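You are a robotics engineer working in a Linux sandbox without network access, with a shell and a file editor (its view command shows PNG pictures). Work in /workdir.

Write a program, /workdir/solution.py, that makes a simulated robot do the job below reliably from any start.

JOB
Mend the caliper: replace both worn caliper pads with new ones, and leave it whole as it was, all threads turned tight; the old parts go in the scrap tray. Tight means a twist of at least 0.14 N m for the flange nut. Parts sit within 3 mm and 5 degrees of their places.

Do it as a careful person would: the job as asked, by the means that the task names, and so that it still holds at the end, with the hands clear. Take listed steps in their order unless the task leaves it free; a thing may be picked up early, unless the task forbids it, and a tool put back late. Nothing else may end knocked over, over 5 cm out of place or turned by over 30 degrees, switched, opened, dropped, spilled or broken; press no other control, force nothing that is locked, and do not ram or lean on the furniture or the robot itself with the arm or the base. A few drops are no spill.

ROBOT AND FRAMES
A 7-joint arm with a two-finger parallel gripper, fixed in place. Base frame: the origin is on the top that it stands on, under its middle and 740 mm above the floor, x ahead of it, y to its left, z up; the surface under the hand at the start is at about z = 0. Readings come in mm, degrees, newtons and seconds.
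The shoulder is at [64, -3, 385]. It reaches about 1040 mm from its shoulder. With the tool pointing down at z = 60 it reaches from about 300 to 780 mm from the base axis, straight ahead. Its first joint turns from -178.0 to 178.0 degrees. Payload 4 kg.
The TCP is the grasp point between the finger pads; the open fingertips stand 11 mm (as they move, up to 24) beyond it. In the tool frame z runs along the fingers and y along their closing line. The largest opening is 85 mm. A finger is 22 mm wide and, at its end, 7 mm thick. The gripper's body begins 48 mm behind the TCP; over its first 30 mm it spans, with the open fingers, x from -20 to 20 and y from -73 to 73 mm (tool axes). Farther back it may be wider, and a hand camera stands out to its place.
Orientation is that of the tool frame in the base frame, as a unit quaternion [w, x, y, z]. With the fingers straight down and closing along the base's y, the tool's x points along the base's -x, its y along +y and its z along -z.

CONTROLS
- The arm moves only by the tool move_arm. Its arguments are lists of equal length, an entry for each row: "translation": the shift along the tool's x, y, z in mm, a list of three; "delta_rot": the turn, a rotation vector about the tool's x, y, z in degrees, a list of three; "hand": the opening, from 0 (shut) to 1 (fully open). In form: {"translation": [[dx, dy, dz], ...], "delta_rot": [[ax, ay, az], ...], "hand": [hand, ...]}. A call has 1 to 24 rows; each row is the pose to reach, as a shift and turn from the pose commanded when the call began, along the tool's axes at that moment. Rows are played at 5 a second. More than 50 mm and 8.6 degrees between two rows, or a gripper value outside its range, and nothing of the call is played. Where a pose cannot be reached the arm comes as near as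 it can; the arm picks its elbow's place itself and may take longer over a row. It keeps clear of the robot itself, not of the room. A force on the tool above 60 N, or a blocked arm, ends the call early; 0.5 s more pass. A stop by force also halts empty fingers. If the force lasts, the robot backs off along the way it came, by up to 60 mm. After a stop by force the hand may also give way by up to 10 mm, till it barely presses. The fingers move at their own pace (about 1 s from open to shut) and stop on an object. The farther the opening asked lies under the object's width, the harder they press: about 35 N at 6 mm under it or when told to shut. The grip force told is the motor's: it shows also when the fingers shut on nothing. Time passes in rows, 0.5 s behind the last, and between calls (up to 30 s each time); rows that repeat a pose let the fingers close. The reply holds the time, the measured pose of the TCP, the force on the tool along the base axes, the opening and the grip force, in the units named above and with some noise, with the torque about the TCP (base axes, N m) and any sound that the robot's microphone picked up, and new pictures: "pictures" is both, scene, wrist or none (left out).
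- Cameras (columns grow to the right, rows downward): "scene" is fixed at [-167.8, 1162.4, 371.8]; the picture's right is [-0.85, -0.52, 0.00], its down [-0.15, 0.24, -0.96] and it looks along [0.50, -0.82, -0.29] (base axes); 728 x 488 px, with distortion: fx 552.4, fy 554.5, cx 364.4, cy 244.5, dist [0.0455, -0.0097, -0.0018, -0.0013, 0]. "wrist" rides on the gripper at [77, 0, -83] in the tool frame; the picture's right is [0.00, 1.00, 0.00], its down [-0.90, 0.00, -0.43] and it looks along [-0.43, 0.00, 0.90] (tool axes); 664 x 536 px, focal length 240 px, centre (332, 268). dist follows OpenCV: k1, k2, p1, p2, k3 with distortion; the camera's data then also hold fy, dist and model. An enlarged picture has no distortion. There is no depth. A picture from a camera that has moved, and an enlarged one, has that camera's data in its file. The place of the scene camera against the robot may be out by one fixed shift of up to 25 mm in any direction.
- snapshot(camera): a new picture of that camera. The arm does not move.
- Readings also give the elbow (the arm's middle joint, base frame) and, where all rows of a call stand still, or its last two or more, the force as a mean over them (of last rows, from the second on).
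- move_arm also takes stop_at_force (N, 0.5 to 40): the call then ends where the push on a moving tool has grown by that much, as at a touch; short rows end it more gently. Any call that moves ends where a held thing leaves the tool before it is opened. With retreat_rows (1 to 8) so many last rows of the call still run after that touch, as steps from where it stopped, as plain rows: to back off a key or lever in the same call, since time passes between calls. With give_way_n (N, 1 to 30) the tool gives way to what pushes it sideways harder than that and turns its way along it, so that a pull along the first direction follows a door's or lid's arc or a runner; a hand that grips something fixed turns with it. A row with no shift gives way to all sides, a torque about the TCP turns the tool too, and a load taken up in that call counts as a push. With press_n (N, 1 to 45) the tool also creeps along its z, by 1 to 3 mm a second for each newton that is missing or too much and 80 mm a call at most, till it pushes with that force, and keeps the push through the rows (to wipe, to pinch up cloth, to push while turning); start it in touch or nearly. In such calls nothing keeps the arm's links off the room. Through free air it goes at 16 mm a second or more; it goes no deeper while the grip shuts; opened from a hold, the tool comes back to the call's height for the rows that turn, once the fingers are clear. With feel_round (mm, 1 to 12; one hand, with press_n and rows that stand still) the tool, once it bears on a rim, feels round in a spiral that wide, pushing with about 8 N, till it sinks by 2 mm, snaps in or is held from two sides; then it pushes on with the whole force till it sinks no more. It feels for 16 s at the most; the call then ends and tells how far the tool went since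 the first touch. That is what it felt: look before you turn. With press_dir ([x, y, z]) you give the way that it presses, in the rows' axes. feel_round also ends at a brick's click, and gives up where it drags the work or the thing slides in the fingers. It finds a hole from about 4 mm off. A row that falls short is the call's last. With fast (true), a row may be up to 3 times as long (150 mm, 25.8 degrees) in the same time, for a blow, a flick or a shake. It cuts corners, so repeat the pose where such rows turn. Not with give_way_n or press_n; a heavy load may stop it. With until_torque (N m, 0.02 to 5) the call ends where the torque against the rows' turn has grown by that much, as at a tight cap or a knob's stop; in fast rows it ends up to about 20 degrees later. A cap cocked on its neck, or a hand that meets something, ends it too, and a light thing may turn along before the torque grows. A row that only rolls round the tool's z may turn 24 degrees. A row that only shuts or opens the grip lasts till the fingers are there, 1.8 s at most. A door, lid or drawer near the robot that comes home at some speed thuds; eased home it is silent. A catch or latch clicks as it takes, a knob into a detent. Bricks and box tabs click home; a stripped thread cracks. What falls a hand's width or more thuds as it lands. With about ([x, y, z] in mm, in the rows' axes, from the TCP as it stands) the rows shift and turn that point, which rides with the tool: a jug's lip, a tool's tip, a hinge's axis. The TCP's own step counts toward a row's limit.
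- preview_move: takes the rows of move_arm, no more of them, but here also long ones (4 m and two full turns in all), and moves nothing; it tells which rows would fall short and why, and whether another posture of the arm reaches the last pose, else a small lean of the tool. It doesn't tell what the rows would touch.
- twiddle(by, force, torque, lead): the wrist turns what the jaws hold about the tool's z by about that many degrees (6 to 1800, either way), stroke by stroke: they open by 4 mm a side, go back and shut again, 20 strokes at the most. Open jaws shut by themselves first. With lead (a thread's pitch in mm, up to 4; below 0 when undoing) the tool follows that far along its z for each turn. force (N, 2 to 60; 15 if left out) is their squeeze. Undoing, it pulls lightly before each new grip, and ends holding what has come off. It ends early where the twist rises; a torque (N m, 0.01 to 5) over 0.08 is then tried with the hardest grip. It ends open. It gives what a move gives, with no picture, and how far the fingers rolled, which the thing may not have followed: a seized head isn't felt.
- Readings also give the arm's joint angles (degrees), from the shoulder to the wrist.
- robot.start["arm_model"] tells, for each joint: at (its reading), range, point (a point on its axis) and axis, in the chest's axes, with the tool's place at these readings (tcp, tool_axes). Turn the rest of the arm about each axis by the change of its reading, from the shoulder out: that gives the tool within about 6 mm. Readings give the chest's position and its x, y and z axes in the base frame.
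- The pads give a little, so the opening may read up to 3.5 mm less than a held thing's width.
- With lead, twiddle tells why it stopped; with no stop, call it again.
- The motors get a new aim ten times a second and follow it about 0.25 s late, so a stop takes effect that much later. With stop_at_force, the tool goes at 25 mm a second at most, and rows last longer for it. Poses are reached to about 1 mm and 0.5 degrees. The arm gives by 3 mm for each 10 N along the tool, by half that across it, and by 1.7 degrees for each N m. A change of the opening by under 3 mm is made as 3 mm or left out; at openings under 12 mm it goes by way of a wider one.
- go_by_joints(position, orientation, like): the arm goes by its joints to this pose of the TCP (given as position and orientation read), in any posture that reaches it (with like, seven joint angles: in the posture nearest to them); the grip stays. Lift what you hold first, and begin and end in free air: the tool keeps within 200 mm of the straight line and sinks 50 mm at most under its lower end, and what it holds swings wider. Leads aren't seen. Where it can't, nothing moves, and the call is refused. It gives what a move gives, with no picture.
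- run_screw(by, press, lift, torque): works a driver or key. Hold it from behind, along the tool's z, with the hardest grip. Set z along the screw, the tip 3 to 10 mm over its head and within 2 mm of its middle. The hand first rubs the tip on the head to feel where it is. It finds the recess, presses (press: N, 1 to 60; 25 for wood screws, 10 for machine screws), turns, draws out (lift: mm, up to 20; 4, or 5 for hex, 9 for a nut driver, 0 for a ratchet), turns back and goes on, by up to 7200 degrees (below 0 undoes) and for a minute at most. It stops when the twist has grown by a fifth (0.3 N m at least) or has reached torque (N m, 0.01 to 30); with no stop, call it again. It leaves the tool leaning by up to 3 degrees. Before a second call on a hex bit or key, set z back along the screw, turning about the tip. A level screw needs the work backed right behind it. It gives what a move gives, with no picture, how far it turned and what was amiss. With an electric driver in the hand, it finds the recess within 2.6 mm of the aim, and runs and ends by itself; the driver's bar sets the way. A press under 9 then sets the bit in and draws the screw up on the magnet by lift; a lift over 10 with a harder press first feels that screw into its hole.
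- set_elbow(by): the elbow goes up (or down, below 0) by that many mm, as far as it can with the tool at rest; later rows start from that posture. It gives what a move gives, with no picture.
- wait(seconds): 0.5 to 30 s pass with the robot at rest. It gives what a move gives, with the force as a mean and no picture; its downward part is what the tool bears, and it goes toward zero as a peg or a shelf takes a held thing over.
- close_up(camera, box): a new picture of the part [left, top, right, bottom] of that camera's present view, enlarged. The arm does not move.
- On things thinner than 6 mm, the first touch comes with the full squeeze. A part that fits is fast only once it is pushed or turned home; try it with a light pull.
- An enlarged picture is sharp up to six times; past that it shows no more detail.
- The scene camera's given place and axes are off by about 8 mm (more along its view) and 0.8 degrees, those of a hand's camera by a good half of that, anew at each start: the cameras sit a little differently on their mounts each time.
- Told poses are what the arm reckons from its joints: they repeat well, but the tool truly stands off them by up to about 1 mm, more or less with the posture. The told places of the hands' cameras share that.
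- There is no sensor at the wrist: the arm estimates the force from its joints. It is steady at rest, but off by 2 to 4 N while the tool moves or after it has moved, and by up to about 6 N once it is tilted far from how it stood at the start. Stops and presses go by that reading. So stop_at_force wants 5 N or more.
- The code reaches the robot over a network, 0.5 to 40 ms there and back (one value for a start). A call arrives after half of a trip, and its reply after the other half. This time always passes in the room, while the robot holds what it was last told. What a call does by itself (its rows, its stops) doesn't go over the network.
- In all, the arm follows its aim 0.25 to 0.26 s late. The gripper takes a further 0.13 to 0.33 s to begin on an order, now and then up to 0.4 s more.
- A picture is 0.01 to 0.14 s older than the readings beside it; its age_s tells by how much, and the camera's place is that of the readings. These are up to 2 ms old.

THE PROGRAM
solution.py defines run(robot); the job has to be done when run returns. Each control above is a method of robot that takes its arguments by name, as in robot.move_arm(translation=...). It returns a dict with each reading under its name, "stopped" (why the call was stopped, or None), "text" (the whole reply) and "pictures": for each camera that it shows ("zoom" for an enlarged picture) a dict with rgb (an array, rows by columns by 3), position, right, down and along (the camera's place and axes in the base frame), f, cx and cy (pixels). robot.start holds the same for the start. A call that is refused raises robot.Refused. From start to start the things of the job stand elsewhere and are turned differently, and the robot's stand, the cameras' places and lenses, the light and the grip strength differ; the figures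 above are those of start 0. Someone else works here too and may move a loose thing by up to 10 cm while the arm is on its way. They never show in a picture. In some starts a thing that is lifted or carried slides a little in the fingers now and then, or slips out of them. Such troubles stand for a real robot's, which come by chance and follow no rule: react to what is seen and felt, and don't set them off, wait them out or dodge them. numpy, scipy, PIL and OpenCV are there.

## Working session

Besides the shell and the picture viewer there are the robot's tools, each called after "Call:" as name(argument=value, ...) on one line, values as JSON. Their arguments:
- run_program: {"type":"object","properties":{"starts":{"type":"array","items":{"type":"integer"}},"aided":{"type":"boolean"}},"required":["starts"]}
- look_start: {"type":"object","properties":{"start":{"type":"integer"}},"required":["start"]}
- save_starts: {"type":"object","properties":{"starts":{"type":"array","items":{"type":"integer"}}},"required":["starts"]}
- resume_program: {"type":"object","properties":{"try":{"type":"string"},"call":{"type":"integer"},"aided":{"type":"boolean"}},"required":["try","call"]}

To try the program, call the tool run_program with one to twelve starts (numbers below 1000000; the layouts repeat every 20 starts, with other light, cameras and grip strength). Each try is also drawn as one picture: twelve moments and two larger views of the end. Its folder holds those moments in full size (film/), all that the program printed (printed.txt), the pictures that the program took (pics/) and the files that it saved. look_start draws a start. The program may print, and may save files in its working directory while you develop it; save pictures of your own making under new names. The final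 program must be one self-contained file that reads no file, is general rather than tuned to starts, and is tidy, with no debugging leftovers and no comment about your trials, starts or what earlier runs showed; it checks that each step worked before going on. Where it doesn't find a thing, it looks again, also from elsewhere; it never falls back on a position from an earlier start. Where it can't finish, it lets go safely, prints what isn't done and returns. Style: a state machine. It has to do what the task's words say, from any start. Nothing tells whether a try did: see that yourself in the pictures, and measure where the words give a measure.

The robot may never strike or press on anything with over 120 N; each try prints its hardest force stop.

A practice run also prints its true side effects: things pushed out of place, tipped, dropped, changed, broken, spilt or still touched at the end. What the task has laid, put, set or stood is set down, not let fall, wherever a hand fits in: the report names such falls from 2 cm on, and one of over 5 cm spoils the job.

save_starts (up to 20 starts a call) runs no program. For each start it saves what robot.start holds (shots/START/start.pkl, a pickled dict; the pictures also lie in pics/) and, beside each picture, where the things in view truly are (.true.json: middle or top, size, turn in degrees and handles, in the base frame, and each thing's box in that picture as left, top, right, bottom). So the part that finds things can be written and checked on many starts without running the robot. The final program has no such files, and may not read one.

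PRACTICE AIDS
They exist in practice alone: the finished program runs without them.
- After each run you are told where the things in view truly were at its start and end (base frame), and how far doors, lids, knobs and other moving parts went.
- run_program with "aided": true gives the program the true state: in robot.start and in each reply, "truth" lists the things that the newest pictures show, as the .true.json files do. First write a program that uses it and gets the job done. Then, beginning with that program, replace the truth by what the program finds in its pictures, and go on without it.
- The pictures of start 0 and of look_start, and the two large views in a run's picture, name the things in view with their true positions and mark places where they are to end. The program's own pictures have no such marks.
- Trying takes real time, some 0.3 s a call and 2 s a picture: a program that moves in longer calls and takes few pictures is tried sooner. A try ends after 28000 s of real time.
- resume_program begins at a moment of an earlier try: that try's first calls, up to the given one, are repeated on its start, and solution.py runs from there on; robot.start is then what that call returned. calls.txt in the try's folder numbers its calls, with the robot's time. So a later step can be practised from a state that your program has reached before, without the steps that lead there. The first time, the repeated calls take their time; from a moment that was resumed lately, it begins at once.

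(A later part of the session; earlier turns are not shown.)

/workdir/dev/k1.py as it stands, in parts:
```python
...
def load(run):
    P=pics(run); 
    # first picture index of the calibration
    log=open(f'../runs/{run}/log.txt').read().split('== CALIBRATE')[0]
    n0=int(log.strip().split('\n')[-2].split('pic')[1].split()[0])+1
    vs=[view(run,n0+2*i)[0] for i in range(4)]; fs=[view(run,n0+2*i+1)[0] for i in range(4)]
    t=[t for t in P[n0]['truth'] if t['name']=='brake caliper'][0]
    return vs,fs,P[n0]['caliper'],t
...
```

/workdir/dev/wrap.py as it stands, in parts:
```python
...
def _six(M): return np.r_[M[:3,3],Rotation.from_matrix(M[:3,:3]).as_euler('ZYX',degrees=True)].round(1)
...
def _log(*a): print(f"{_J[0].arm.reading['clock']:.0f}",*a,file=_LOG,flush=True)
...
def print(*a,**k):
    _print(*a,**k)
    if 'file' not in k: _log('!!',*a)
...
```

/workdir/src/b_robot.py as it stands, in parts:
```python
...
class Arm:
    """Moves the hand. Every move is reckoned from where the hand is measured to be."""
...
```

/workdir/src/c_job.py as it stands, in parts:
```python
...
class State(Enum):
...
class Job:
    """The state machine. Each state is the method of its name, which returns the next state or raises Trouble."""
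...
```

```bash
cd /workdir; sed -n 331,800p src/c_job.py
```

```text
    def take(self, part, seats):
        """Picks a part up so that it can go to one of the seats."""
        for _ in range(3):
            grip, before = self.plan(part, seats)[0], part.place
            self.travel(raised(part.place @ grip.place, HOVER), grip.opening)
            self.locate(part)
            if apart(part.place, before) < 10 and apart(self.arm.hand, raised(before @ grip.place, HOVER)) < 5:
                break
        else:
            raise Trouble(f'the {part.kind.name} is seen at a different place each time')
        grip = self.plan(part, seats)[0]
        self.arm.go(raised(part.place @ grip.place, HOVER - 10), opening=grip.opening)
        if self.arm.lower(part.place @ grip.place) > 2.5:
            part.blocked.append(yaw_of(self.arm.hand))
            raise Trouble(f'the fingers met something above the {part.kind.name}')
        self.arm.set_fingers(0)
        if not self.arm.holds(grip.width):
            raise Trouble(f'the fingers missed the {part.kind.name}')
        self.in_hand = inv(grip.place)
        if part.slack is THREADED:
            self.arm.screw(-20)  # the closing fingers may have turned the nut back into its thread
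        if not self.arm.pull(50 if part.slack is SEATED else 14):
            raise Trouble(f'the {part.kind.name} is stuck')
        self.grip = grip

    def put(self, part, seats):
        """Sets the held part down in one of the seats, feeling round a little if it doesn't go in."""
        seat = self.plan(part, seats)[1]
        for shift in ((0, 0), (0, 0), (1.2, 0), (-1.2, 0), (0, 1.2), (0, -1.2)):
            self.travel(raised(seat.entry @ inv(self.in_hand), seat.depth + 30))
            self.measure_held()
            target = seat.entry @ pose((*shift, 0)) @ inv(self.in_hand)
            if seat.depth:
                view = self.eye.look(apply(self.caliper, CALIPER.corners), 0)
                target = self.caliper_in(view) @ inv(self.caliper) @ target
            if self.arm.lower(target, seat.depth, beyond=8) < 3:
                break
            self.arm.go(raised(target, seat.depth + 10), step=5)
        else:
            raise Trouble(f'the {part.kind.name} does not go down into its place')
        part.place, part.slack = seat.place, seat.slack
        self.let_go()
        self.locate(part)

    def let_go(self):
        self.arm.set_fingers(self.grip.opening)
        self.grip = None
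        self.arm.go(raised(self.arm.hand, 20), step=10)
        self.arm.go(raised(self.arm.hand, HOVER - 20))

    def move(self, seats, frame):
        """Brings the part that is being worked on to one of some seats, which are given in a frame."""
        part, seats = self.part, [seat._replace(place=frame @ seat.place) for seat in seats]
        seats = [seat for seat in seats if seat.depth or self.room(apply(seat.place, part.shape.skin), part) > -0.5]
        if not self.grip:
            self.take(part, seats)
        self.put(part, seats)

    # Turning nuts

    def close_in_on_nut(self, wrist):
        """Puts the open fingers round the nut on its stud, with the wrist near an angle."""
        nut = self.part

        def hand():
            hands = [nut.place @ grip.place for grip in NUT_GRIPS]
            return min(hands, key=lambda option: abs(wrist_angle(option) - wrist))

        self.travel(raised(hand(), 40), NUT_GRIPS[0].opening)
        self.measure_nut()
        if self.arm.lower(hand()) > 2.5:
            raise Trouble('the fingers met something above the flange nut')

    def measure_nut(self):
        nut = self.part
        if not self.sight(nut) or not self.fitted(nut):
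            raise Trouble('the flange nut is not on its stud')

    def turn_nut(self, way, strokes):
        """Gives the nut some strokes, and tells how far it is seen to have gone."""
        nut = self.part
        before = self.thread_left(nut)
        for _ in range(strokes):
            self.arm.stroke(way, NUT_GRIPS[0].opening)
        self.arm.go(raised(self.arm.hand, 40))
        nut.place = raised(nut.place, np.clip(before - way * strokes * STROKE / 360 * THREAD_PITCH,
                                              0, THREAD_TRAVEL) - before)
        self.measure_nut()
        return way * (before - self.thread_left(nut))

    def turn_till_prised(self, step, dwell=0.0):
        """Screws the nut down in steps, and tells whether it came to resist so much that it prised the jaws apart."""
        self.close_in_on_nut(120)
        self.arm.set_fingers(0)
        if not self.arm.holds(NUT_FLATS):
            raise Trouble('the fingers missed the flange nut')
        gaps = [self.arm.gap]
        while len(gaps) <= min(240 / step, 20) and gaps[-1] < min(gaps) + PRISED:
            self.arm.screw(step, dwell * (self.arm.reading['gripper_force'] < 30))
            gaps.append(self.arm.gap)
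        self.arm.set_fingers(NUT_GRIPS[0].opening)
        self.turn_nut(1, 0)
        return gaps[-1] >= min(gaps) + PRISED

    # The states

    def find_caliper(self):
        """Looks round, well clear of the wall and of the robot's post, till several views agree on the caliper."""
        for swing in (np.clip(bearing(self.arm.hand), 35, 65), 10, 80, -30):
            spot = apply(pose(yaw=swing), (450, 0, 0))
            sightings = [self.sight_caliper(lookout(spot, 390, wrist, 0)) for wrist in (135, 45, -45, -135)]
            support = [sum(score for score, other in sightings if apart(place, other) < 35) for _, place in sightings]
            if max(support) > 0.42:
                score, self.caliper = self.sight_caliper(lookout(sightings[np.argmax(support)][1][:3, 3], 300, -135))
                if score > 0.15:
                    return State.CALIBRATE
        raise Trouble('the caliper is nowhere to be seen')

    def sight_caliper(self, hand):
        """The caliper's likeliest pose as seen from a pose of the hand, after how well it fits."""
        self.arm.travel(hand)
        guess = likeliest_caliper(self.eye.whole())
        view = self.eye.look(apply(guess, CALIPER.corners), 40)
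        return best_fit(CALIPER, [guess], [view], LEVEL, 16, [(RETAINER, raised(guess, RETAINER_Z))])

    def calibrate(self):
        """Looks at the caliper from four sides and at the fingers, to learn how the camera really sits."""
        views, finger_views = [], []
        for wrist, height, opening in ((-135, 230, 85), (-45, 200, 50), (45, 230, 30), (135, 200, 30)):
            self.arm.travel(lookout(self.caliper[:3, 3], height, wrist), opening=opening)
            views.append(self.eye.look(apply(self.caliper, CALIPER.corners)))
            finger_views.append(self.eye.look(apply(self.arm.hand, prism(oblong(-11, 11, -opening / 2, opening / 2),
                                                                         -25, 15)), 18))
        correction, self.caliper = calibrate(views, finger_views, self.caliper)
        retainer = [(RETAINER, raised(self.caliper, RETAINER_Z))]
        if min(agreement(CALIPER, self.caliper, [view], retainer) for view in views) < 0.2:
            raise Trouble('the views of the caliper do not agree')
        self.eye.mount, self.calibrated = self.eye.mount @ correction, True
        self.eye.balance(views[1], CALIPER, self.caliper, retainer)
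        return State.SURVEY

    def survey(self):
        """Finds the tray and the new pads; the other parts are where the caliper holds them."""
        self.locate(self.tray)
        if apply(inv(self.caliper), self.tray.middle)[1] < 0:
            self.caliper = self.caliper @ pose(yaw=180)
        for pad in self.new:
            self.locate(pad)
        for part, seat in zip((self.retainer, *self.nuts, *self.worn), (BRIDGE, *STUDS, *SLOTS)):
            part.place, part.slack = self.caliper @ seat.place, seat.slack
        for nut in self.nuts:
            nut.place = raised(nut.place, -THREAD_TRAVEL)
        self.stands = [(STAND, pad.place) for pad in self.new]
        return State.CHOOSE

    def open_steps(self):
        """The steps that are still to do, in their order, each with its part."""
        pads_due = sorted((pad for pad in self.new if not self.fitted(pad)), key=lambda pad: lean(pad.place) > 20)
        retainer_due = pads_due or not self.fitted(self.retainer)
        steps = []
        for nut in filter(self.on_caliper, self.nuts):
            if retainer_due or nut.thread in (Thread.JAMMED, Thread.FREE):
                threaded = self.fitted(nut) and nut.thread is not Thread.FREE
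                steps.append((State.UNDO_NUT if threaded else State.PARK, nut))
        if pads_due and self.on_caliper(self.retainer):
            steps.append((State.PARK, self.retainer))
        steps += [(State.SCRAP, pad) for pad in self.worn if not self.scrapped(pad)]
        steps += [(State.INSTALL, pad) for pad in pads_due]
        if retainer_due:
            steps.append((State.INSTALL, self.retainer))
        for nut in self.nuts:
            if retainer_due or not self.fitted(nut):
                steps.append((State.INSTALL, nut))
            elif nut.thread is Thread.SNUG:
                steps.append((State.TIGHTEN_NUT, nut))
            elif nut.thread is not Thread.TIGHT:
                steps.append((State.RUN_DOWN_NUT if self.thread_left(nut) > 3 else State.SEAT_NUT, nut))
        return steps

    def choose(self):
        """Picks the next step; what is in the hand is dealt with first."""
        steps = [step for step in self.open_steps() if not self.grip or self.held(step[1])]
        state, self.part = steps[0] if steps else (State.INSPECT, None)
        self.steps += 1
        return state if self.steps < MOST_STEPS else State.GIVE_UP

    def undo_nut(self):
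        self.close_in_on_nut(-120)
        way_left = THREAD_TRAVEL - self.thread_left(self.part)
        self.turn_nut(-1, max(int(way_left / THREAD_PITCH * 360 / STROKE), 0) + 3)
        if self.thread_left(self.part) < THREAD_TRAVEL - 1.5:
            raise Trouble('the flange nut has not come up its thread')
        self.part.thread = Thread.FREE
        return State.CHOOSE

    def park(self):
        """Sets a part down on the board. A nut that proves to be stuck is undone further."""
        self.part.thread = Thread.CAUGHT
        self.move(self.part.kind.parks, self.caliper)
        return State.CHOOSE

    def scrap(self):
        """Lays a worn pad in the tray, nearly flat, with the hand leaning toward the caliper."""
        self.travel(lookout(self.tray.middle, 240, 20, 130))
        for part in [self.tray] + [pad for pad in self.worn if not self.on_caliper(pad)]:
            self.locate(part)
        if self.scrapped(self.part):
            return State.CHOOSE
        toward = np.degrees(np.arctan2(*(self.caliper[:3, 3] - self.tray.middle)[1::-1]))
        frame = pose(self.tray.place[:3, 3], toward + wrap(yaw_of(self.tray.place) - toward, 90))
        self.move(TRAY_SEATS, frame)
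        if not self.scrapped(self.part):
            raise Trouble('the worn pad is not in the tray')
        return State.CHOOSE

    def install(self):
        """Puts a new pad, the retainer or a nut in its seat. One that lies awkwardly is first parked."""
        try:
            self.move(self.free_seats(self.part), self.caliper)
        except NoWay:
            return State.PARK
        if not self.fitted(self.part):
            raise Trouble(f'the {self.part.kind.name} is not in its seat')
        return State.CHOOSE

    def run_down_nut(self):
        """Screws the nut down to just above the retainer, with an early look at whether the thread has caught."""
        self.close_in_on_nut(120)
        left = self.thread_left(self.part)
        strokes = 3 if left > THREAD_TRAVEL - 1.5 else max(int((left - 1) / THREAD_PITCH * 360 / STROKE), 1)
        if self.turn_nut(1, strokes) < 0.3 * strokes:
            self.part.thread = Thread.JAMMED
            raise Trouble('the flange nut does not go down its thread')
        return State.CHOOSE

    def seat_nut(self):
        if self.turn_till_prised(20):
            if self.thread_left(self.part) > 2.5:
                self.part.thread = Thread.JAMMED
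                raise Trouble('the flange nut binds above the retainer')
            self.part.thread = Thread.SNUG
        return State.CHOOSE

    def tighten_nut(self):
        """Prising the jaws apart takes 0.2 N m or more, and a weak grip is given time to draw the nut up further."""
        self.part.thread = Thread.TIGHT if self.turn_till_prised(3, dwell=10) else Thread.CAUGHT
        return State.CHOOSE

    def inspect(self):
        """Looks everything over once more and leaves the hand clear."""
        self.travel(lookout(self.tray.middle, 240, 20, 130), FULL_OPENING)
        for part in (self.tray, *self.worn):
            self.locate(part)
        self.travel(lookout(self.caliper[:3, 3], 220, 20, 10))
        for part in (self.retainer, *self.new, *self.nuts):
            self.locate(part)
        if self.open_steps():
            raise Trouble('not everything is as it should be')
        self.travel(raised(self.arm.hand, 100))
        return State.DONE

    def recover(self):
        """Gets the hand clear and finds out what has become of the part."""
        if self.grip and not self.arm.holds(self.grip.width):
            self.grip, self.part.place, self.part.slack = None, self.arm.hand @ self.in_hand, LEVEL
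        if not self.grip:
            self.arm.set_fingers(min(max(self.arm.gap + 12, 20), FULL_OPENING))
        self.arm.go(raised(self.arm.hand, np.clip(250 - self.arm.hand[2, 3], 0, HOVER)), step=10)
        if not self.calibrated:
            return State.FIND_CALIPER
        if self.retainer.place is None:
            return State.SURVEY
        if self.part and not self.grip:
            self.locate(self.part)
        return State.CHOOSE

    def give_up(self):
        """Sets down what is held, gets the hand clear and tells what isn't done."""
        try:
            if self.grip and self.arm.holds(self.grip.width):
                self.travel(lookout(apply(self.caliper, SET_DOWN_SPOT), 170, 0, 0))
                self.arm.lower(raised(self.arm.hand, self.board - self.part.corners[:, 2].min()), beyond=10)
            self.arm.set_fingers(min(self.arm.gap + 15, FULL_OPENING))
            self.grip = None
            self.arm.go(raised(self.arm.hand, 120), step=15)
        except Trouble as trouble:
            print(f'The hand may not be clear: {trouble}')
        if self.retainer.place is None:
            print('Not done: the whole job')
        else:
            steps = [f"{state.name.lower().replace('_', ' ')} ({part.kind.name})" for state, part in self.open_steps()]
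            print('Not done:', ', '.join(steps) or 'the last inspection')
        return State.DONE


def run(robot):
    Job(robot).run()
```

```bash
cd /workdir; for s in 1011 1013 1015 1018 1019; do echo == $s; cat runs/037_start$s/printed.txt; done; head -60 runs/037_start1018/calls.txt | cut -c1-260; ls runs/037_start1018 runs/037_start1018/pics | head -40
```

```text
== 1011
FIND_CALIPER: stopped in row 5: the arm was blocked (arm near the robot's body); the commanded pose is now the measured one
FIND_CALIPER: stopped in row 9: the arm was blocked (arm near the robot's body); the commanded pose is now the measured one
FIND_CALIPER: stopped in row 12: the arm was blocked (arm near the robot's body); the commanded pose is now the measured one
FIND_CALIPER: stopped in row 12: the arm was blocked (arm near the robot's body); the commanded pose is now the measured one
FIND_CALIPER: stopped in row 12: the arm was blocked (arm near the robot's body); the commanded pose is now the measured one
FIND_CALIPER: stopped in row 13: the arm was blocked (arm near the robot's body); the commanded pose is now the measured one
== 1013
FIND_CALIPER: stopped in row 2: the arm was blocked (arm near the robot's body); the commanded pose is now the measured one
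FIND_CALIPER: stopped in row 2: the arm was blocked (arm near the robot's body); the commanded pose is now the measured one
INSTALL: the arm fell short of a pose
RECOVER: the arm fell short of a pose
RECOVER: the arm fell short of a pose
RECOVER: the arm fell short of a pose
RECOVER: the arm fell short of a pose
RECOVER: the arm fell short of a pose
RECOVER: the arm fell short of a pose
RECOVER: the arm fell short of a pose
RECOVER: the arm fell short of a pose
RECOVER: the arm fell short of a pose
RECOVER: the arm fell short of a pose
RECOVER: the arm fell short of a pose
The hand may not be clear: stopped in row 23: the held thing left the tool; the commanded pose is now the measured one
Not done: install (new pad), install (new pad), install (pad retainer), install (flange nut), install (flange nut)
== 1015
FIND_CALIPER: stopped in row 1: the arm was blocked (arm near the robot's body); the commanded pose is now the measured one
== 1018
FIND_CALIPER: stopped in row 1: the arm was blocked (arm near the robot's body); the commanded pose is now the measured one
FIND_CALIPER: stopped in row 1: the arm was blocked (arm near the robot's body); the commanded pose is now the measured one
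FIND_CALIPER: stopped in row 1: the arm was blocked (arm near the robot's body); the commanded pose is now the measured one
FIND_CALIPER: stopped in row 1: the arm was blocked (arm near the robot's body); the commanded pose is now the measured one
FIND_CALIPER: stopped in row 1: the arm was blocked (arm near the robot's body); the commanded pose is now the measured one
FIND_CALIPER: stopped in row 1: the arm was blocked (arm near the robot's body); the commanded pose is now the measured one
FIND_CALIPER: stopped in row 1: the arm was blocked (arm near the robot's body); the commanded pose is now the measured one
FIND_CALIPER: stopped in row 7: the arm was blocked (arm near the robot's body); the commanded pose is now the measured one
FIND_CALIPER: stopped in row 1: the arm was blocked (arm near the robot's body); the commanded pose is now the measured one
FIND_CALIPER: stopped in row 1: the arm was blocked (arm near the robot's body); the commanded pose is now the measured one
FIND_CALIPER: stopped in row 1: the arm was blocked (arm near the robot's body); the commanded pose is now the measured one
== 1019
INSTALL: stopped in row 5: the held thing left the tool; the commanded pose is now the measured one
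INSTALL: the fingers met something above the new pad
INSTALL: the fingers met something above the new pad
INSTALL: the fingers met something above the new pad
INSTALL: the fingers met something above the new pad
INSTALL: the fingers met something above the new pad
INSTALL: the new pad does not go down into its place
PARK: there is no way to take the new pad where it is to go
PARK: there is no way to take the new pad where it is to go
PARK: there is no way to take the new pad where it is to go
PARK: there is no way to take the new pad where it is to go
PARK: there is no way to take the new pad where it is to go
PARK: there is no way to take the new pad where it is to go
PARK: there is no way to take the new pad where it is to go
Not done: install (new pad), install (pad retainer), install (flange nut), install (flange nut)
1 0.0 s snapshot
2 0.7 s move_arm
3 1.6 s move_arm
4 2.5 s move_arm
5 3.2 s move_arm
6 4.1 s move_arm
7 5.0 s move_arm
8 5.7 s move_arm
9 6.6 s move_arm
10 7.5 s move_arm
11 8.2 s move_arm
12 9.1 s move_arm
13 10.0 s move_arm
14 10.7 s move_arm
15 11.6 s move_arm
16 12.5 s move_arm
17 13.2 s move_arm
18 14.1 s move_arm
19 15.0 s move_arm
20 15.7 s move_arm
21 16.6 s move_arm
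22 17.5 s move_arm
23 19.6 s move_arm
24 19.6 s snapshot
25 20.3 s close_up
26 24.7 s move_arm
27 24.7 s snapshot
28 25.8 s close_up
29 30.4 s move_arm
30 30.4 s snapshot
31 31.5 s close_up
32 34.2 s move_arm
33 35.1 s move_arm
34 36.0 s move_arm
35 41.3 s move_arm
36 43.2 s move_arm
37 43.2 s snapshot
38 44.0 s close_up
39 48.6 s move_arm
40 48.6 s snapshot
41 49.6 s close_up
42 54.2 s move_arm
43 54.3 s snapshot
44 55.4 s close_up
45 59.8 s move_arm
46 59.8 s snapshot
47 60.5 s close_up
48 62.1 s move_arm
49 63.0 s move_arm
50 63.9 s move_arm
51 69.2 s move_arm
52 72.7 s move_arm
53 72.8 s snapshot
54 73.4 s close_up
55 78.0 s move_arm
56 78.0 s snapshot
57 79.0 s close_up
58 83.5 s move_arm
59 83.5 s snapshot
60 84.5 s close_up
runs/037_start1018:
calls.txt
film
film.png
pics
printed.txt
solution.py

runs/037_start1018/pics:
000_scene.json
000_scene.png
000_wrist.json
000_wrist.png
001_wrist.json
001_wrist.png
027_wrist.json
027_wrist.png
028_zoom.json
028_zoom.png
031_wrist.json
031_wrist.png
032_zoom.json
032_zoom.png
035_wrist.json
035_wrist.png
036_zoom.json
036_zoom.png
044_wrist.json
044_wrist.png
045_zoom.json
045_zoom.png
048_wrist.json
048_wrist.png
049_zoom.json
049_zoom.png
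052_wrist.json
052_wrist.png
053_zoom.json
053_zoom.png
056_wrist.json
```

Call:
save_starts(starts=[1011,1013,1015,1018,1019])

```text
shots/1011: start.pkl, pics/000_scene.true.json, pics/000_wrist.true.json
shots/1013: start.pkl, pics/000_scene.true.json, pics/000_wrist.true.json
shots/1015: start.pkl, pics/000_scene.true.json, pics/000_wrist.true.json
shots/1018: start.pkl, pics/000_scene.true.json, pics/000_wrist.true.json
shots/1019: start.pkl, pics/000_scene.true.json, pics/000_wrist.true.json
```

```bash
cd /workdir; cat > dev/starts.py <<'E'
import pickle,glob,numpy as np,sys
from scipy.spatial.transform import Rotation as R
for d in sorted(glob.glob('shots/*'),key=lambda s:int(s.split('/')[1])):
    s=pickle.load(open(d+'/start.pkl','rb'))
    p=np.array(s['position']); 
    print(d.split('/')[1], np.round(p), 'bear',round(np.degrees(np.arctan2(p[1],p[0]-60))), 'r',round(np.hypot(p[0]-60,p[1])), np.round(s['orientation'],2), np.round(s['joint angles']), np.round(s['elbow']), s['chest position'])
E
python3 dev/starts.py | awk 'NR<=22 || $1>=1000'; python3 - <<'E'
import pickle,numpy as np
s=pickle.load(open('/workdir/shots/1018/start.pkl','rb'))
print(s['arm_model']); print(s['text'])
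E
```

```text
0 [332. 387. 348.] bear 55 r 473 [0. 0. 1. 0.] [ 51.  25.  -6.  85.   3.  70. 123.] [177. 135. 766.] [0.0, -0.0, 384.9]
1 [ 91. 451. 307.] bear 86 r 452 [0. 0. 1. 0.] [82. 25. -6. 94.  3. 62. 91.] [ 91. 174. 767.] [0.0, -0.1, 384.9]
2 [341. 274. 366.] bear 44 r 393 [-0.  0.  1.  0.] [ 38.  14.  -8.  98.   2.  68. 134.] [145.  59. 793.] [0.0, 0.0, 384.8]
3 [528. 189. 296.] bear 22 r 505 [0. 0. 1. 0.] [ -0.  37. -38.  83.  24.  68. 139.] [312.  -9. 722.] [-0.1, -0.1, 384.9]
4 [225. 406. 310.] bear 68 r 438 [ 0. -0.  1.  0.] [ 64.  23.  -5.  96.   2.  61. 110.] [136. 146. 772.] [-0.0, 0.2, 384.9]
5 [  2. 460. 332.] bear 97 r 464 [0. 0. 1. 0.] [92. 25. -7. 89.  3. 66. 80.] [ 58. 177. 767.] [-0.2, 0.1, 384.8]
6 [167. 429. 374.] bear 76 r 442 [0. 0. 1. 0.] [ 72.  20.  -5.  88.   2.  72. 102.] [109. 135. 780.] [0.1, 0.0, 384.7]
7 [124. 442. 372.] bear 82 r 447 [ 0. -0.  1.  0.] [78. 21. -5. 87.  2. 72. 97.] [ 96. 144. 779.] [-0.1, 0.1, 384.9]
8 [-76. 454. 384.] bear 107 r 474 [0. 0. 1. 0.] [ 98.  24. -13.  80.   6.  76.  68.] [ 42. 172. 769.] [-0.1, 0.1, 384.9]
9 [ 26. 461. 358.] bear 94 r 462 [ 0.  0.  1. -0.] [90. 23. -5. 86.  2. 71. 84.] [ 64. 167. 771.] [0.0, 0.1, 384.7]
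10 [274. 476. 307.] bear 66 r 522 [ 0. -0.  1.  0.] [ 66.  33.  -0.  79.   0.  67. 114.] [161. 208. 737.] [-0.1, 0.0, 384.9]
11 [281. 352. 403.] bear 58 r 415 [ 0. -0.  1.  0.] [ 55.  15.  -4.  89.   1.  76. 121.] [128.  88. 791.] [0.2, -0.0, 385.0]
12 [189. 460. 379.] bear 74 r 478 [ 0. -0.  1.  0.] [ 73.  24.  -2.  80.   1.  75. 105.] [115. 165. 768.] [-0.1, 0.1, 384.8]
13 [457. 296. 354.] bear 37 r 495 [ 0. -0.  1.  0.] [ 27.  29. -16.  80.   8.  73. 137.] [241.  85. 755.] [0.0, 0.0, 384.8]
14 [136. 439. 325.] bear 80 r 446 [-0.  0.  1.  0.] [75. 23. -7. 93.  3. 64. 97.] [109. 158. 772.] [0.1, 0.1, 384.6]
15 [183. 397. 364.] bear 73 r 416 [0. 0. 1. 0.] [ 70.  17.  -4.  94.   1.  69. 106.] [108. 114. 787.] [0.1, 0.1, 384.7]
16 [-41. 458. 370.] bear 102 r 469 [ 0. -0.  1.  0.] [98. 24. -7. 83.  3. 73. 75.] [ 42. 168. 770.] [0.0, 0.0, 384.8]
17 [ 98. 449. 334.] bear 85 r 450 [ 0.  0.  1. -0.] [81. 23. -6. 91.  3. 66. 92.] [ 92. 162. 772.] [0.2, 0.1, 384.8]
18 [ 13. 460. 314.] bear 96 r 462 [ 0. -0.  1.  0.] [91. 26. -7. 91.  3. 63. 81.] [ 62. 182. 764.] [-0.0, -0.1, 384.7]
19 [216. 406. 389.] bear 69 r 435 [0. 0. 1. 0.] [ 67.  18.  -3.  88.   1.  74. 110.] [117. 120. 784.] [0.1, 0.2, 384.8]
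20 [435. 149. 370.] bear 22 r 404 [-0.  0.  1.  0.] [-10.  20. -42.  94.  14.  71. 144.] [197. -30. 781.] [-0.2, -0.1, 384.7]
21 [486. 243. 370.] bear 30 r 490 [ 0. -0.  1. -0.] [ 14.  29. -26.  78.  13.  76. 140.] [256.  43. 755.] [0.2, 0.0, 384.8]
1011 [ 46. 457. 340.] bear 92 r 458 [ 0. -0.  1.  0.] [88. 24. -5. 89.  2. 67. 86.] [ 70. 169. 770.] [-0.1, 0.1, 384.8]
1013 [ 47. 457. 337.] bear 92 r 457 [ 0. -0.  1. -0.] [88. 24. -5. 90.  2. 67. 87.] [ 71. 169. 770.] [0.1, -0.0, 384.6]
1015 [104. 448. 362.] bear 84 r 450 [0. 0. 1. 0.] [81. 22. -5. 88.  2. 70. 94.] [ 90. 152. 776.] [0.1, -0.1, 384.8]
1018 [-25. 487. 323.] bear 100 r 494 [0. 0. 1. 0.] [96. 29. -6. 83.  3. 68. 77.] [ 45. 205. 752.] [0.0, 0.1, 384.8]
1019 [503. 185. 336.] bear 23 r 480 [0. 0. 1. 0.] [ -2.  32. -41.  84.  21.  72. 139.] [281. -15. 743.] [0.3, -0.1, 385.0]
{'at': [95.66, 29.27, -6.52, 83.31, 3.43, 67.6, 77.32], 'range': [[-175.0, 175.0], [-126.0, 126.0], [-175.0, 175.0], [2.0, 145.0], [-175.0, 175.0], [-117.0, 117.0], [-175.0, 175.0]], 'point': [[60.0, 0.0, -128.3], [65.3, 0.5, 0.0], [61.5, 103.5, 183.6], [45.1, 204.6, 367.4], [-3.4, 391.4, 288.4], [-25.0, 486.9, 248.0], [-25.2, 486.9, 80.6]], 'axis': [[0.0, 0.0, 1.0], [-0.9951, -0.0987, 0.0], [0.0483, -0.4866, -0.8723], [-0.9789, -0.1966, 0.0555], [0.2028, -0.9021, 0.3809], [-0.9757, -0.2193, 0.0002], [0.0003, -0.0001, 1.0]], 'slides': [False, False, False, False, False, False, False], 'tcp': [-25.3, 486.9, -61.5], 'tool_axes': [[-1.0, 0.0003, 0.0003], [0.0003, 1.0, 0.0001], [-0.0003, 0.0001, -1.0]]}
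clock: 0.0
position: [-25.2, 487.1, 323.3]
orientation: [0.0, 0.0, 1.0, 0.0]
wrist_force: [0.0, 0.0, 0.0]
ft_torque: [0.0, 0.0, 0.0]
finger_gap: 85.3
gripper_force: 0.0
joint angles: [95.7, 29.3, -6.5, 83.3, 3.4, 67.6, 77.3]
elbow: [45.0, 205.1, 752.1]
chest position: [0.0, 0.1, 384.8]
chest axes: [[1.0, 0.0, 0.0], [0.0, 1.0, 0.0], [0.0, 0.0, 1.0]]
```

View /workdir/runs/037_start1018/film.png

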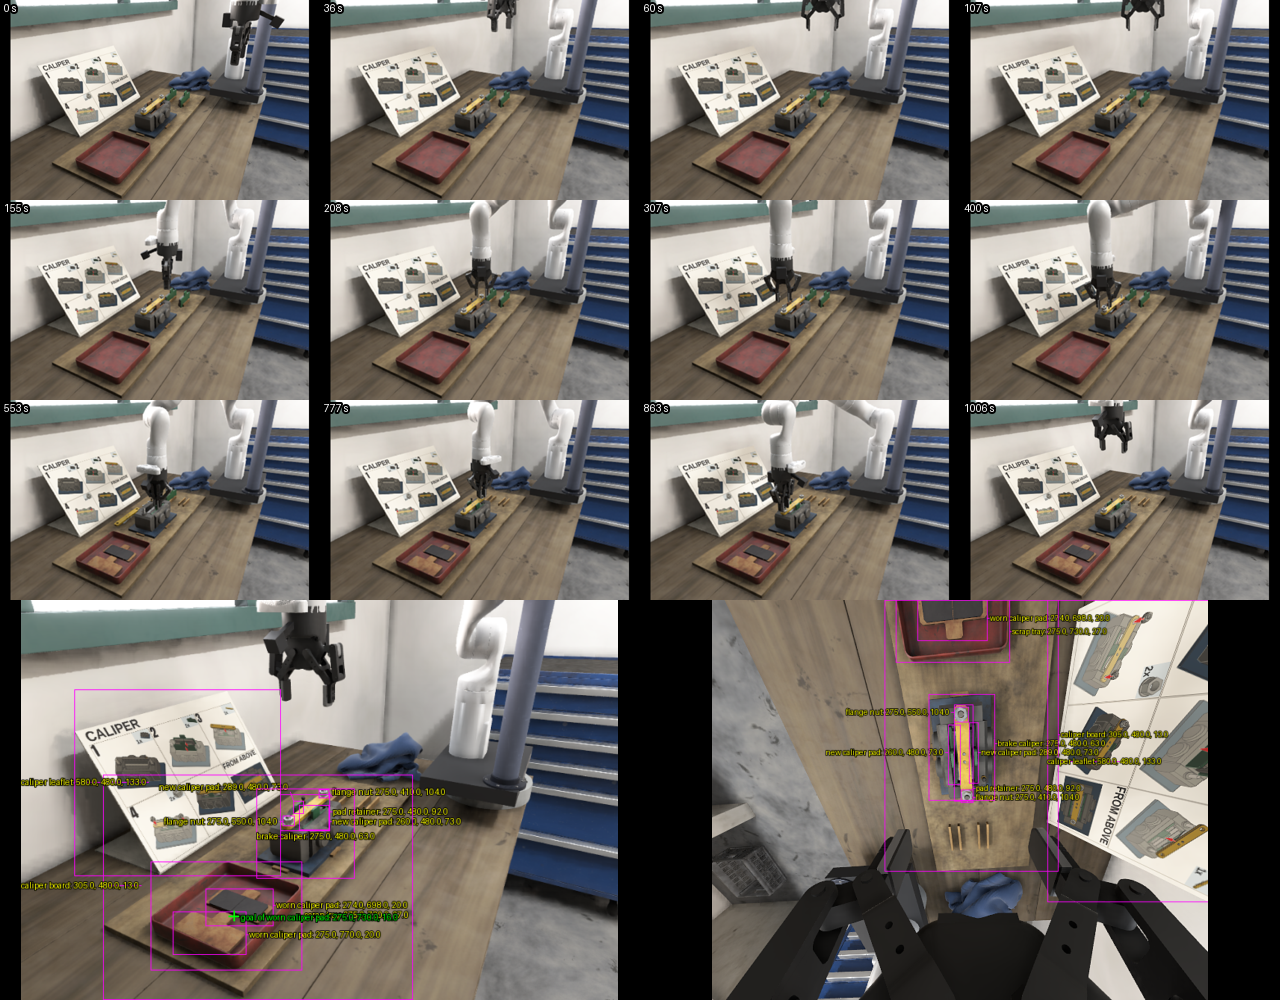

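```bash
cd /workdir; diff /tmp/src_035/b_robot.py src/b_robot.py; diff /tmp/src_035/c_job.py src/c_job.py | head -120; cat build.sh; ls dev; cat dev/logging*.py 2>/dev/null | head -5; cat lg.sh
```

```text
147,148c147,148
<     def screw(self, angle, dwell):
<         """Turns a held nut down its thread, and keeps up the twist for some seconds."""
---
>     def screw(self, angle, dwell=0.0):
>         """Turns a held nut down its thread (up, below 0), and keeps up the twist for some seconds."""
349a350,351
>         if part.slack is THREADED:
>             self.arm.screw(-20)  # the closing fingers may have turned the nut back into its thread
#!/bin/bash
# build.sh [final]
cd /workdir; cat src/a_vision.py src/b_robot.py src/c_job.py > dev/prog.py
if [ "$1" = final ]; then cp dev/prog.py solution.py; else cat dev/prog.py dev/wrap.py $1 > solution.py; fi
python3 -m py_compile solution.py && awk 'length>120{print "long line " NR}' dev/prog.py; wc -l dev/prog.py
base.py
c1.py
c2.py
c3.py
col2.py
colours.py
core.py
data.py
e1.py
e2.py
e3.py
e4.py
e5.py
e6.py
e7.py
e8.py
ed.py
engine.py
geo.pkl
geo0.py
geo1.py
geo2.py
geo3.py
geo4.py
geo5.py
geo6.py
geo7.py
k1.py
k2.py
k3.py
k4.py
k5.py
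k6.py
k7.py
k8.py
k9.py
m1.py
mkresume.py
model0.py
mont.py
prog.py
pv.py
reg.py
s1.py
s2.py
starts.py
t1.py
t10.py
t11.py
t12.py
t2.py
t3.py
t4.py
t5.py
t6.py
t7.py
t8.py
t9.py
wrap.py
x1.py
x2.py
x3.py
x4.py
x5.py
#!/bin/bash
sed -E 's/ +/ /g; s/\[ /[/g; s/ \]/]/g; s/\. / /g; s/\.\]/]/g; s/-0([] ])/0\1/g' /workdir/runs/$1/log.txt | cut -c1-170
```

View /workdir/shots/1018/pics/000_scene.png

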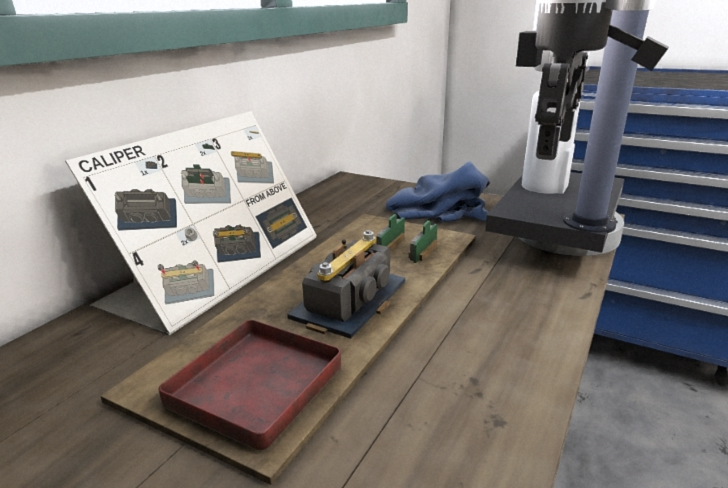

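```bash
cd /workdir; cat dev/wrap.py; cat dev/x5.py; cat dev/x3.py; cat dev/mkresume.py; cat sm.sh
```

```text
# ---- dev logging
import pickle, traceback, time
_LOG=open('log.txt','w'); _PICS=[]
np.set_printoptions(legacy='1.25',suppress=True,linewidth=200,precision=1)
def _six(M): return np.r_[M[:3,3],Rotation.from_matrix(M[:3,:3]).as_euler('ZYX',degrees=True)].round(1)
_J=[None]
def _log(*a): print(f"{_J[0].arm.reading['clock']:.0f}",*a,file=_LOG,flush=True)
def _rel(M): return _six(inv(_J[0].caliper)@M) if _J[0].caliper is not None else _six(M)
def _wrap(cls,name,after=None,before=None):
    f=getattr(cls,name)
    def g(self,*a,**k):
        if before: before(self,*a,**k)
        r=f(self,*a,**k)
        if after: after(self,r,*a,**k)
        return r
    setattr(cls,name,g)
for _s in State:
    if _s not in (State.DONE,State.CHOOSE): _wrap(Job,_s.name.lower(),before=lambda self,_n=_s.name:_log('==',_n))
_bf=best_fit
_T=[[]]
_TN={id(CALIPER):'brake caliper',id(NUT):'flange nut',id(RETAINER):'pad retainer',id(NEW_PAD):'new caliper pad',id(WORN_PAD):'worn caliper pad',id(TRAY):'scrap tray'}
def _truth(shape,p):
    m=apply(p,shape.middle); t=[t for t in _T[0] if t['name']==_TN[id(shape)]]
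    if not t: return ''
    t=min(t,key=lambda t:norm(t['centre']-m)); d=m-t['centre']
    return f"err {d.round(1)} tilt {t['tilt']}"+(' <<<<' if norm(d)>2.5 else '')
class _Proxy:
    def __init__(s,r): s.r=r
    def __getattr__(s,n):
        f=getattr(s.r,n)
        if n not in('close_up','snapshot'): return f
        def g(**k):
            z=f(**k); _T[0]=z.get('truth',[]); return z
        return g
_N={id(STAND):'stand',id(CALIPER):'caliper',id(NUT):'nut',id(RETAINER):'ret',id(NEW_PAD):'new',id(WORN_PAD):'worn',id(TRAY):'tray'}
def best_fit(shape,guesses,views,slack,reach,others=(),pivot=None):
    s,p=_bf(shape,guesses,views,slack,reach,others,pivot)
    _log('  fit',_N[id(shape)],'pic',views[0].n,f'{s:.2f}',*(('in hand',_six(inv(views[0].hand)@p)) if pivot is not None else (_rel(p),)),_truth(shape,p))
    _PICS[views[0].n].setdefault('fits',[]).append((_N[id(shape)],p,s,[(_N[id(a)],b) for a,b in others],guesses,slack))
    return s,p
def _view(self,v,picture):
    v.n=len(_PICS); _PICS.append(dict(jpg=cv2.imencode('.png',picture['rgb'])[1].tobytes(),f=picture['f'],cx=picture['cx'],cy=picture['cy'],camera=v.camera,hand=v.hand,gap=v.gap,white=self.white,caliper=_J[0].caliper,truth=_T[0]))
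_wrap(Eye,'view',_view)
_wrap(Arm,'lower',lambda self,r,*a,**k:_log('  lower short',round(r,1),'lateral',(self.hand[:2,3]-a[0][:2,3]).round(1),'hand',_rel(self.hand),'F',self.reading['wrist_force'],'q',np.round(self.reading['joint angles']).astype(int)))
_wrap(Arm,'set_fingers',lambda self,r,o:_log('  fingers',o,self.gap,self.reading['gripper_force']))
_G=[]
_wrap(Arm,'screw',lambda self,r,*o:_G.append(self.gap))
_wrap(Job,'turn_till_prised',lambda self,r,*o,**k:(_log('  gaps',*_G),_G.clear()))
_wrap(Arm,'_play',lambda self,r,*a,**k:[_log('  SOUND',l) for l in self.reading['text'].split('\n') if 'sound' in l or 'heard' in l])
_wrap(Arm,'unwind',lambda self,r:_log('  !!unwound',self.reading['joint angles'],_six(self.hand)))
_go=Arm.go
def _go2(self,*w,**k):
    try: return _go(self,*w,**k)
    except Trouble:
        _log('  go failed: at',_six(self.hand),'aim',[_six(x) for x in w],self.reading['joint angles'],self.reading['text'][:200].replace('\n',' ')); raise
Arm.go=_go2
_wrap(Job,'caliper_in',lambda self,r,v:_log('  caliper',_rel(r)[:4]))
_wrap(Job,'calibrate',lambda self,r:_log('  mount',_six(self.eye.mount),'caliper',_six(self.caliper),'white',self.eye.white.round(2).tolist()))
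_print=print
def print(*a,**k):
    _print(*a,**k)
    if 'file' not in k: _log('!!',*a)
def run(robot):
    job=Job(_Proxy(robot)); _J[0]=job
    try:
        #HOOK
        job.run()
    except Exception: _print(traceback.format_exc()[-200:]); _log(traceback.format_exc())
    _print('clock',job.arm.reading['clock'])
    pickle.dump(_PICS,open('pics.pkl','wb'))

def run(robot):
    robot.start['arm_model']={'at': [50.83, 25.26, -6.03, 84.99, 2.73, 69.9, 122.78], 'range': [[-175.0, 175.0], [-126.0, 126.0], [-175.0, 175.0], [2.0, 145.0], [-175.0, 175.0], [-117.0, 117.0], [-175.0, 175.0]], 'point': [[60.0, 0.0, -128.3], [64.2, -3.4, 0.0], [125.8, 62.2, 190.3], [177.2, 135.3, 380.9], [277.8, 303.4, 309.5], [331.5, 387.2, 273.1], [331.4, 387.3, 105.7]], 'axis': [[0.0, 0.0, 1.0], [-0.7753, 0.6316, 0.0], [-0.2695, -0.3308, -0.9044], [-0.831, 0.5544, 0.0448], [-0.5083, -0.7897, 0.3437], [-0.8409, 0.5413, 0.0001], [0.0001, 0.0, 1.0]], 'slides': [False, False, False, False, False, False, False], 'tcp': [331.4, 387.3, -36.4], 'tool_axes': [[-1.0, -0.0002, 0.0001], [-0.0002, 1.0, 0.0], [-0.0001, 0.0, -1.0]]}
    job=Job(_Proxy(robot)); _J[0]=job; arm=job.arm; arm.opening=0; h=arm.hand
    def say(t): _print(t,_six(inv(h)@arm.hand)[:4],arm.reading['wrist_force'],arm.reading['ft_torque'],arm.gap,arm.reading['gripper_force'],[(np.round(t['centre'],2).tolist(),t.get('yaw',t.get('turn'))) for t in robot.snapshot(camera='wrist').get('truth',[]) if 'nut' in t['name']][:2])
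    say('closed')
    for turn in (0,2,5,10,20,45):
        arm.go(h@pose(yaw=turn)); say(f'turn {turn}')
        stuck=arm.go(raised(arm.hand,8),step=4,stop_at_force=12); say(f'  pulled, stuck={stuck}')
        if not stuck: break
MOST_TROUBLES=30
_pull=Arm.pull; _seen=set()
def _drop(self,height):
    job=_J[0]; key=(id(job.part),job.on_caliper(job.part))
    rng=np.random.default_rng(int(abs(self.reading['clock'])*10))
    if key in _seen: return _pull(self,height)
    _seen.add(key)
    if rng.random()<.4: return _pull(self,height)
    h=rng.uniform(8,30); _pull(self,h); self.set_fingers(self.gap+8); self.set_fingers(0)
    raise Trouble(f'INJECTED drop of {job.part.kind.name} from {h:.0f}')
Arm.pull=_drop
"""mkresume.py run pic part-expr state -> dev/x2.py : restores the job from the log of a run"""
import sys
from pv import *
run,n,part,state=sys.argv[1],int(sys.argv[2]),sys.argv[3],sys.argv[4]
P=pics(run); e=P[n]
am=pickle.load(open('/workdir/shots/0/start.pkl','rb'))['arm_model']
f=[x for x in e['fits']][0]
things=f[3]+[(f[0],f[1])]
first={}
for q in P[18:25]:
    for x in q.get('fits',[]):
        if x[0]=='new' and x[2]>.3: first.setdefault(round(x[1][0,3]/20),x[1])
L=lambda M:'np.array('+repr(np.round(M,6).tolist())+')'
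by=lambda k:[b for a,b in things if a==k]
if by('stand'): first=dict(enumerate(by('stand')))
news=by('new'); news=news[::-1] if part=='job.new[0]' else news
out=f'''
def run(robot):
    if 'arm_model' not in robot.start: robot.start['arm_model']={ {k:np.array(v).tolist() for k,v in am.items()} !r}
    job=Job(_Proxy(robot)); _J[0]=job
    job.caliper={L(e['caliper'])}; job.calibrated=True
    job.eye.mount=inv(job.eye.told)@{L(inv(e['hand'])@e['camera'])}; job.eye.white={L(e['white'])}
    job.arm.opening=job.arm.gap
    job.tray.place={L(by('tray')[0])}; job.retainer.place={L(by('ret')[0])}
    for p,q in zip(job.nuts+job.worn+job.new,[{','.join(map(L,by('nut')+by('worn')+news))}]): p.place=q
    job.stands=[(STAND,q) for q in [{','.join(map(L,first.values()))}]]
    job.part={part}
    job.find_caliper=lambda:State.{state}
    #HOOK
    try: job.run()
    except Exception: _print(traceback.format_exc()[-200:]); _log(traceback.format_exc())
    _print('clock',job.arm.reading['clock'])
    pickle.dump(_PICS,open('pics.pkl','wb'))
'''
if len(sys.argv)>5: out+=f'''
def _stop(self):
    if {sys.argv[5]}: return State.DONE
    return _choose(self)
_choose=Job.choose; Job.choose=_stop
'''
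open('/workdir/dev/x2.py','w').write(out)
#!/bin/bash
# sm.sh runprefix : troubles, big errors, final nut turns
for d in /workdir/runs/$1_*; do r=$(basename $d); echo "$r F=$(grep -m1 'fingers 0' $d/log.txt | awk '{print $NF}') nuts $(grep 'fit nut' $d/log.txt | tail -2 | sed -E 's/.*pic [0-9]+ [0-9.]+ \[//; s/\].*//' | awk '{printf "z%.1f past%.0f ", $3, (720-$4)%60}') minscore $(grep -E 'fit (nut|ret|new|worn|tray)' $d/log.txt | grep -v '<<<<' | awk '{print $6,$3}' | sort -n | head -1)"; /workdir/lg.sh $r | grep -E '!!|SOUND|Traceback' | cut -c1-130 | head -8; /workdir/lg.sh $r | grep '<<<<' | grep -v 'fit caliper' | awk '$6>0.3' | cut -c1-110 | head -4; done
```

```bash
cd /workdir; cat > dev/x6.py <<'E'
_call=Arm.call
def _call2(self,control,**k):
    try: return _call(self,control,**k)
    finally: _log('  call',control,len(k.get('hand',[])),_six(self.hand)[:4].round(),'q',np.round(self.reading['joint angles']).astype(int),'elbow',np.round(self.reading['elbow']).astype(int),(self.reading['stopped'] or '')[:18])
Arm.call=_call2
Job.survey=lambda self:State.DONE
E
./build.sh dev/x6.py
```

```text
1331 dev/prog.py
```

Call:
run_program(starts=[1011,1013,1015,1018])

```text
start 1011: the program ran to its end; ended at 56 s after 41 calls; force stops 0; side effects: none; picture: runs/039_start1011/film.png
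truly, at the start (base frame, mm): pad retainer middle [275.0, 480.0, 92.0], turned -90.0 degrees; new caliper pad middle [235.0, 250.0, 45.0], turned -90.0 degrees; new caliper pad middle [310.0, 250.0, 45.0], turned -90.0 degrees; flange nut middle [275.0, 550.0, 104.0], turned -90.0 degrees; flange nut middle [275.0, 410.0, 104.0], turned -90.0 degrees; worn caliper pad middle [256.0, 480.0, 73.0], turned -90.0 degrees; worn caliper pad middle [294.0, 480.0, 73.0], turned 90.0 degrees; scrap top [275.0, 730.0, 16.0], turned -90.0 degrees; brake caliper middle [275.0, 480.0, 63.0], turned -90.0 degrees; caliper board middle [305.0, 480.0, 13.0], turned -90.0 degrees
truly, at the end (base frame, mm): pad retainer middle [275.0, 480.0, 92.0], turned -90.0 degrees; new caliper pad middle [235.0, 250.0, 45.0], turned -90.0 degrees; new caliper pad middle [310.0, 250.0, 45.0], turned -90.0 degrees; flange nut middle [275.0, 550.0, 104.0], turned -90.0 degrees; flange nut middle [275.0, 410.0, 104.0], turned -90.0 degrees; worn caliper pad middle [256.0, 480.0, 73.0], turned -90.0 degrees; worn caliper pad middle [294.0, 480.0, 73.0], turned 90.0 degrees; scrap top [275.0, 730.0, 16.0], turned -90.0 degrees; brake caliper middle [275.0, 480.0, 63.0], turned -90.0 degrees; caliper board middle [305.0, 480.0, 13.0], turned -90.0 degrees; caliper leaflet middle [577.0, 487.0, 133.0], turned -89.0 degrees; scrap tray middle [275.0, 730.0, 27.0], turned -90.0 degrees
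FIND_CALIPER: stopped in row 9: the arm was blocked (arm near the robot's body); the commanded pose is now the measured one
clock 55.8

start 1013: the program ran to its end; ended at 88 s after 60 calls; force stops 0; side effects: none; picture: runs/039_start1013/film.png
truly, at the start (base frame, mm): pad retainer middle [225.0, 430.0, 92.0], turned -90.0 degrees; new caliper pad middle [185.0, 200.0, 45.0], turned -90.0 degrees; new caliper pad middle [260.0, 200.0, 45.0], turned -90.0 degrees; flange nut middle [225.0, 500.0, 104.0], turned -90.0 degrees; flange nut middle [225.0, 360.0, 104.0], turned -90.0 degrees; worn caliper pad middle [206.0, 430.0, 73.0], turned -90.0 degrees; worn caliper pad middle [244.0, 430.0, 73.0], turned 90.0 degrees; scrap top [225.0, 680.0, 16.0], turned -90.0 degrees; brake caliper middle [225.0, 430.0, 63.0], turned -90.0 degrees; caliper board middle [255.0, 430.0, 13.0], turned -90.0 degrees; scrap tray middle [225.0, 680.0, 27.0], turned -90.0 degrees
truly, at the end (base frame, mm): pad retainer middle [225.0, 430.0, 92.0], turned -90.0 degrees; new caliper pad middle [185.0, 200.0, 45.0], turned -90.0 degrees; new caliper pad middle [260.0, 200.0, 45.0], turned -90.0 degrees; flange nut middle [225.0, 500.0, 104.0], turned -90.0 degrees; flange nut middle [225.0, 360.0, 104.0], turned -90.0 degrees; worn caliper pad middle [206.0, 430.0, 73.0], turned -90.0 degrees; worn caliper pad middle [244.0, 430.0, 73.0], turned 90.0 degrees; scrap top [225.0, 680.0, 16.0], turned -90.0 degrees; brake caliper middle [225.0, 430.0, 63.0], turned -90.0 degrees; caliper board middle [255.0, 430.0, 13.0], turned -90.0 degrees; caliper leaflet middle [520.0, 430.0, 133.0], turned -89.0 degrees; scrap tray middle [225.0, 680.0, 27.0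], turned -90.0 degrees
FIND_CALIPER: stopped in row 2: the arm was blocked (arm near the robot's body); the commanded pose is now the measured one
FIND_CALIPER: stopped in row 1: the arm was blocked (arm near the robot's body); the commanded pose is now the measured one
clock 87.8

start 1015: the program ran to its end; ended at 33 s after 28 calls; force stops 0; side effects: none; picture: runs/039_start1015/film.png
truly, at the start (base frame, mm): pad retainer middle [275.0, 480.0, 92.0], turned -90.0 degrees; new caliper pad middle [235.0, 250.0, 45.0], turned -90.0 degrees; new caliper pad middle [310.0, 250.0, 45.0], turned -90.0 degrees; flange nut middle [275.0, 550.0, 104.0], turned -90.0 degrees; flange nut middle [275.0, 410.0, 104.0], turned -90.0 degrees; worn caliper pad middle [256.0, 480.0, 73.0], turned -90.0 degrees; worn caliper pad middle [294.0, 480.0, 73.0], turned 90.0 degrees; scrap top [275.0, 730.0, 16.0], turned -90.0 degrees; brake caliper middle [275.0, 480.0, 63.0], turned -90.0 degrees; caliper board middle [305.0, 480.0, 13.0], turned -90.0 degrees
truly, at the end (base frame, mm): pad retainer middle [275.0, 480.0, 92.0], turned -90.0 degrees; new caliper pad middle [235.0, 250.0, 45.0], turned -90.0 degrees; new caliper pad middle [310.0, 250.0, 45.0], turned -90.0 degrees; flange nut middle [275.0, 550.0, 104.0], turned -90.0 degrees; flange nut middle [275.0, 410.0, 104.0], turned -90.0 degrees; worn caliper pad middle [256.0, 480.0, 73.0], turned -90.0 degrees; worn caliper pad middle [294.0, 480.0, 73.0], turned 90.0 degrees; scrap top [275.0, 730.0, 16.0], turned -90.0 degrees; brake caliper middle [275.0, 480.0, 63.0], turned -90.0 degrees; caliper board middle [305.0, 480.0, 13.0], turned -90.0 degrees; caliper leaflet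 middle [577.0, 454.0, 133.0], turned -91.0 degrees; scrap tray middle [275.0, 730.0, 27.0], turned -90.0 degrees
clock 33.3

start 1018: the program ran to its end; ended at 175 s after 120 calls; force stops 0; side effects: none; picture: runs/039_start1018/film.png
truly, at the start (base frame, mm): pad retainer middle [275.0, 480.0, 92.0], turned -90.0 degrees; new caliper pad middle [236.0, 250.0, 45.0], turned -90.0 degrees; new caliper pad middle [311.0, 250.0, 45.0], turned -90.0 degrees; flange nut middle [275.0, 550.0, 104.0], turned -90.0 degrees; flange nut middle [275.0, 410.0, 104.0], turned -90.0 degrees; worn caliper pad middle [256.0, 480.0, 73.0], turned -90.0 degrees; worn caliper pad middle [294.0, 480.0, 73.0], turned 90.0 degrees; scrap top [275.0, 730.0, 16.0], turned -90.0 degrees; brake caliper middle [275.0, 480.0, 63.0], turned -90.0 degrees
truly, at the end (base frame, mm): pad retainer middle [275.0, 480.0, 92.0], turned -90.0 degrees; new caliper pad middle [236.0, 250.0, 45.0], turned -90.0 degrees; new caliper pad middle [311.0, 250.0, 45.0], turned -90.0 degrees; flange nut middle [275.0, 550.0, 104.0], turned -90.0 degrees; flange nut middle [275.0, 410.0, 104.0], turned -90.0 degrees; worn caliper pad middle [256.0, 480.0, 73.0], turned -90.0 degrees; worn caliper pad middle [294.0, 480.0, 73.0], turned 90.0 degrees; scrap top [275.0, 730.0, 16.0], turned -90.0 degrees; brake caliper middle [275.0, 480.0, 63.0], turned -90.0 degrees; caliper board middle [305.0, 480.0, 13.0], turned -90.0 degrees; caliper leaflet middle [580.0, 480.0, 133.0], turned -90.0 degrees; scrap tray middle [275.0, 730.0, 27.0], turned -90.0 degrees
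FIND_CALIPER: stopped in row 1: the arm was blocked (arm near the robot's body); the commanded pose is now the measured one
FIND_CALIPER: stopped in row 1: the arm was blocked (arm near the robot's body); the commanded pose is now the measured one
FIND_CALIPER: stopped in row 1: the arm was blocked (arm near the robot's body); the commanded pose is now the measured one
FIND_CALIPER: stopped in row 1: the arm was blocked (arm near the robot's body); the commanded pose is now the measured one
FIND_CALIPER: stopped in row 1: the arm was blocked (arm near the robot's body); the commanded pose is now the measured one
FIND_CALIPER: stopped in row 1: the arm was blocked (arm near the robot's body); the commanded pose is now the measured one
FIND_CALIPER: stopped in row 7: the arm was blocked (arm near the robot's body); the commanded pose is now the measured one
FIND_CALIPER: stopped in row 13: the arm was blocked (arm near the robot's body); the commanded pose is now the measured one
FIND_CALIPER: stopped in row 1: the arm was blocked (arm near the robot's body); the commanded pose is now the measured one
FIND_CALIPER: stopped in row 2: the arm was blocked (arm near the robot's body); the commanded pose is now the measured one
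FIND_CALIPER: stopped in row 1: the arm was blocked (arm near the robot's body); the commanded pose is now the measured one
clock 175.4
```

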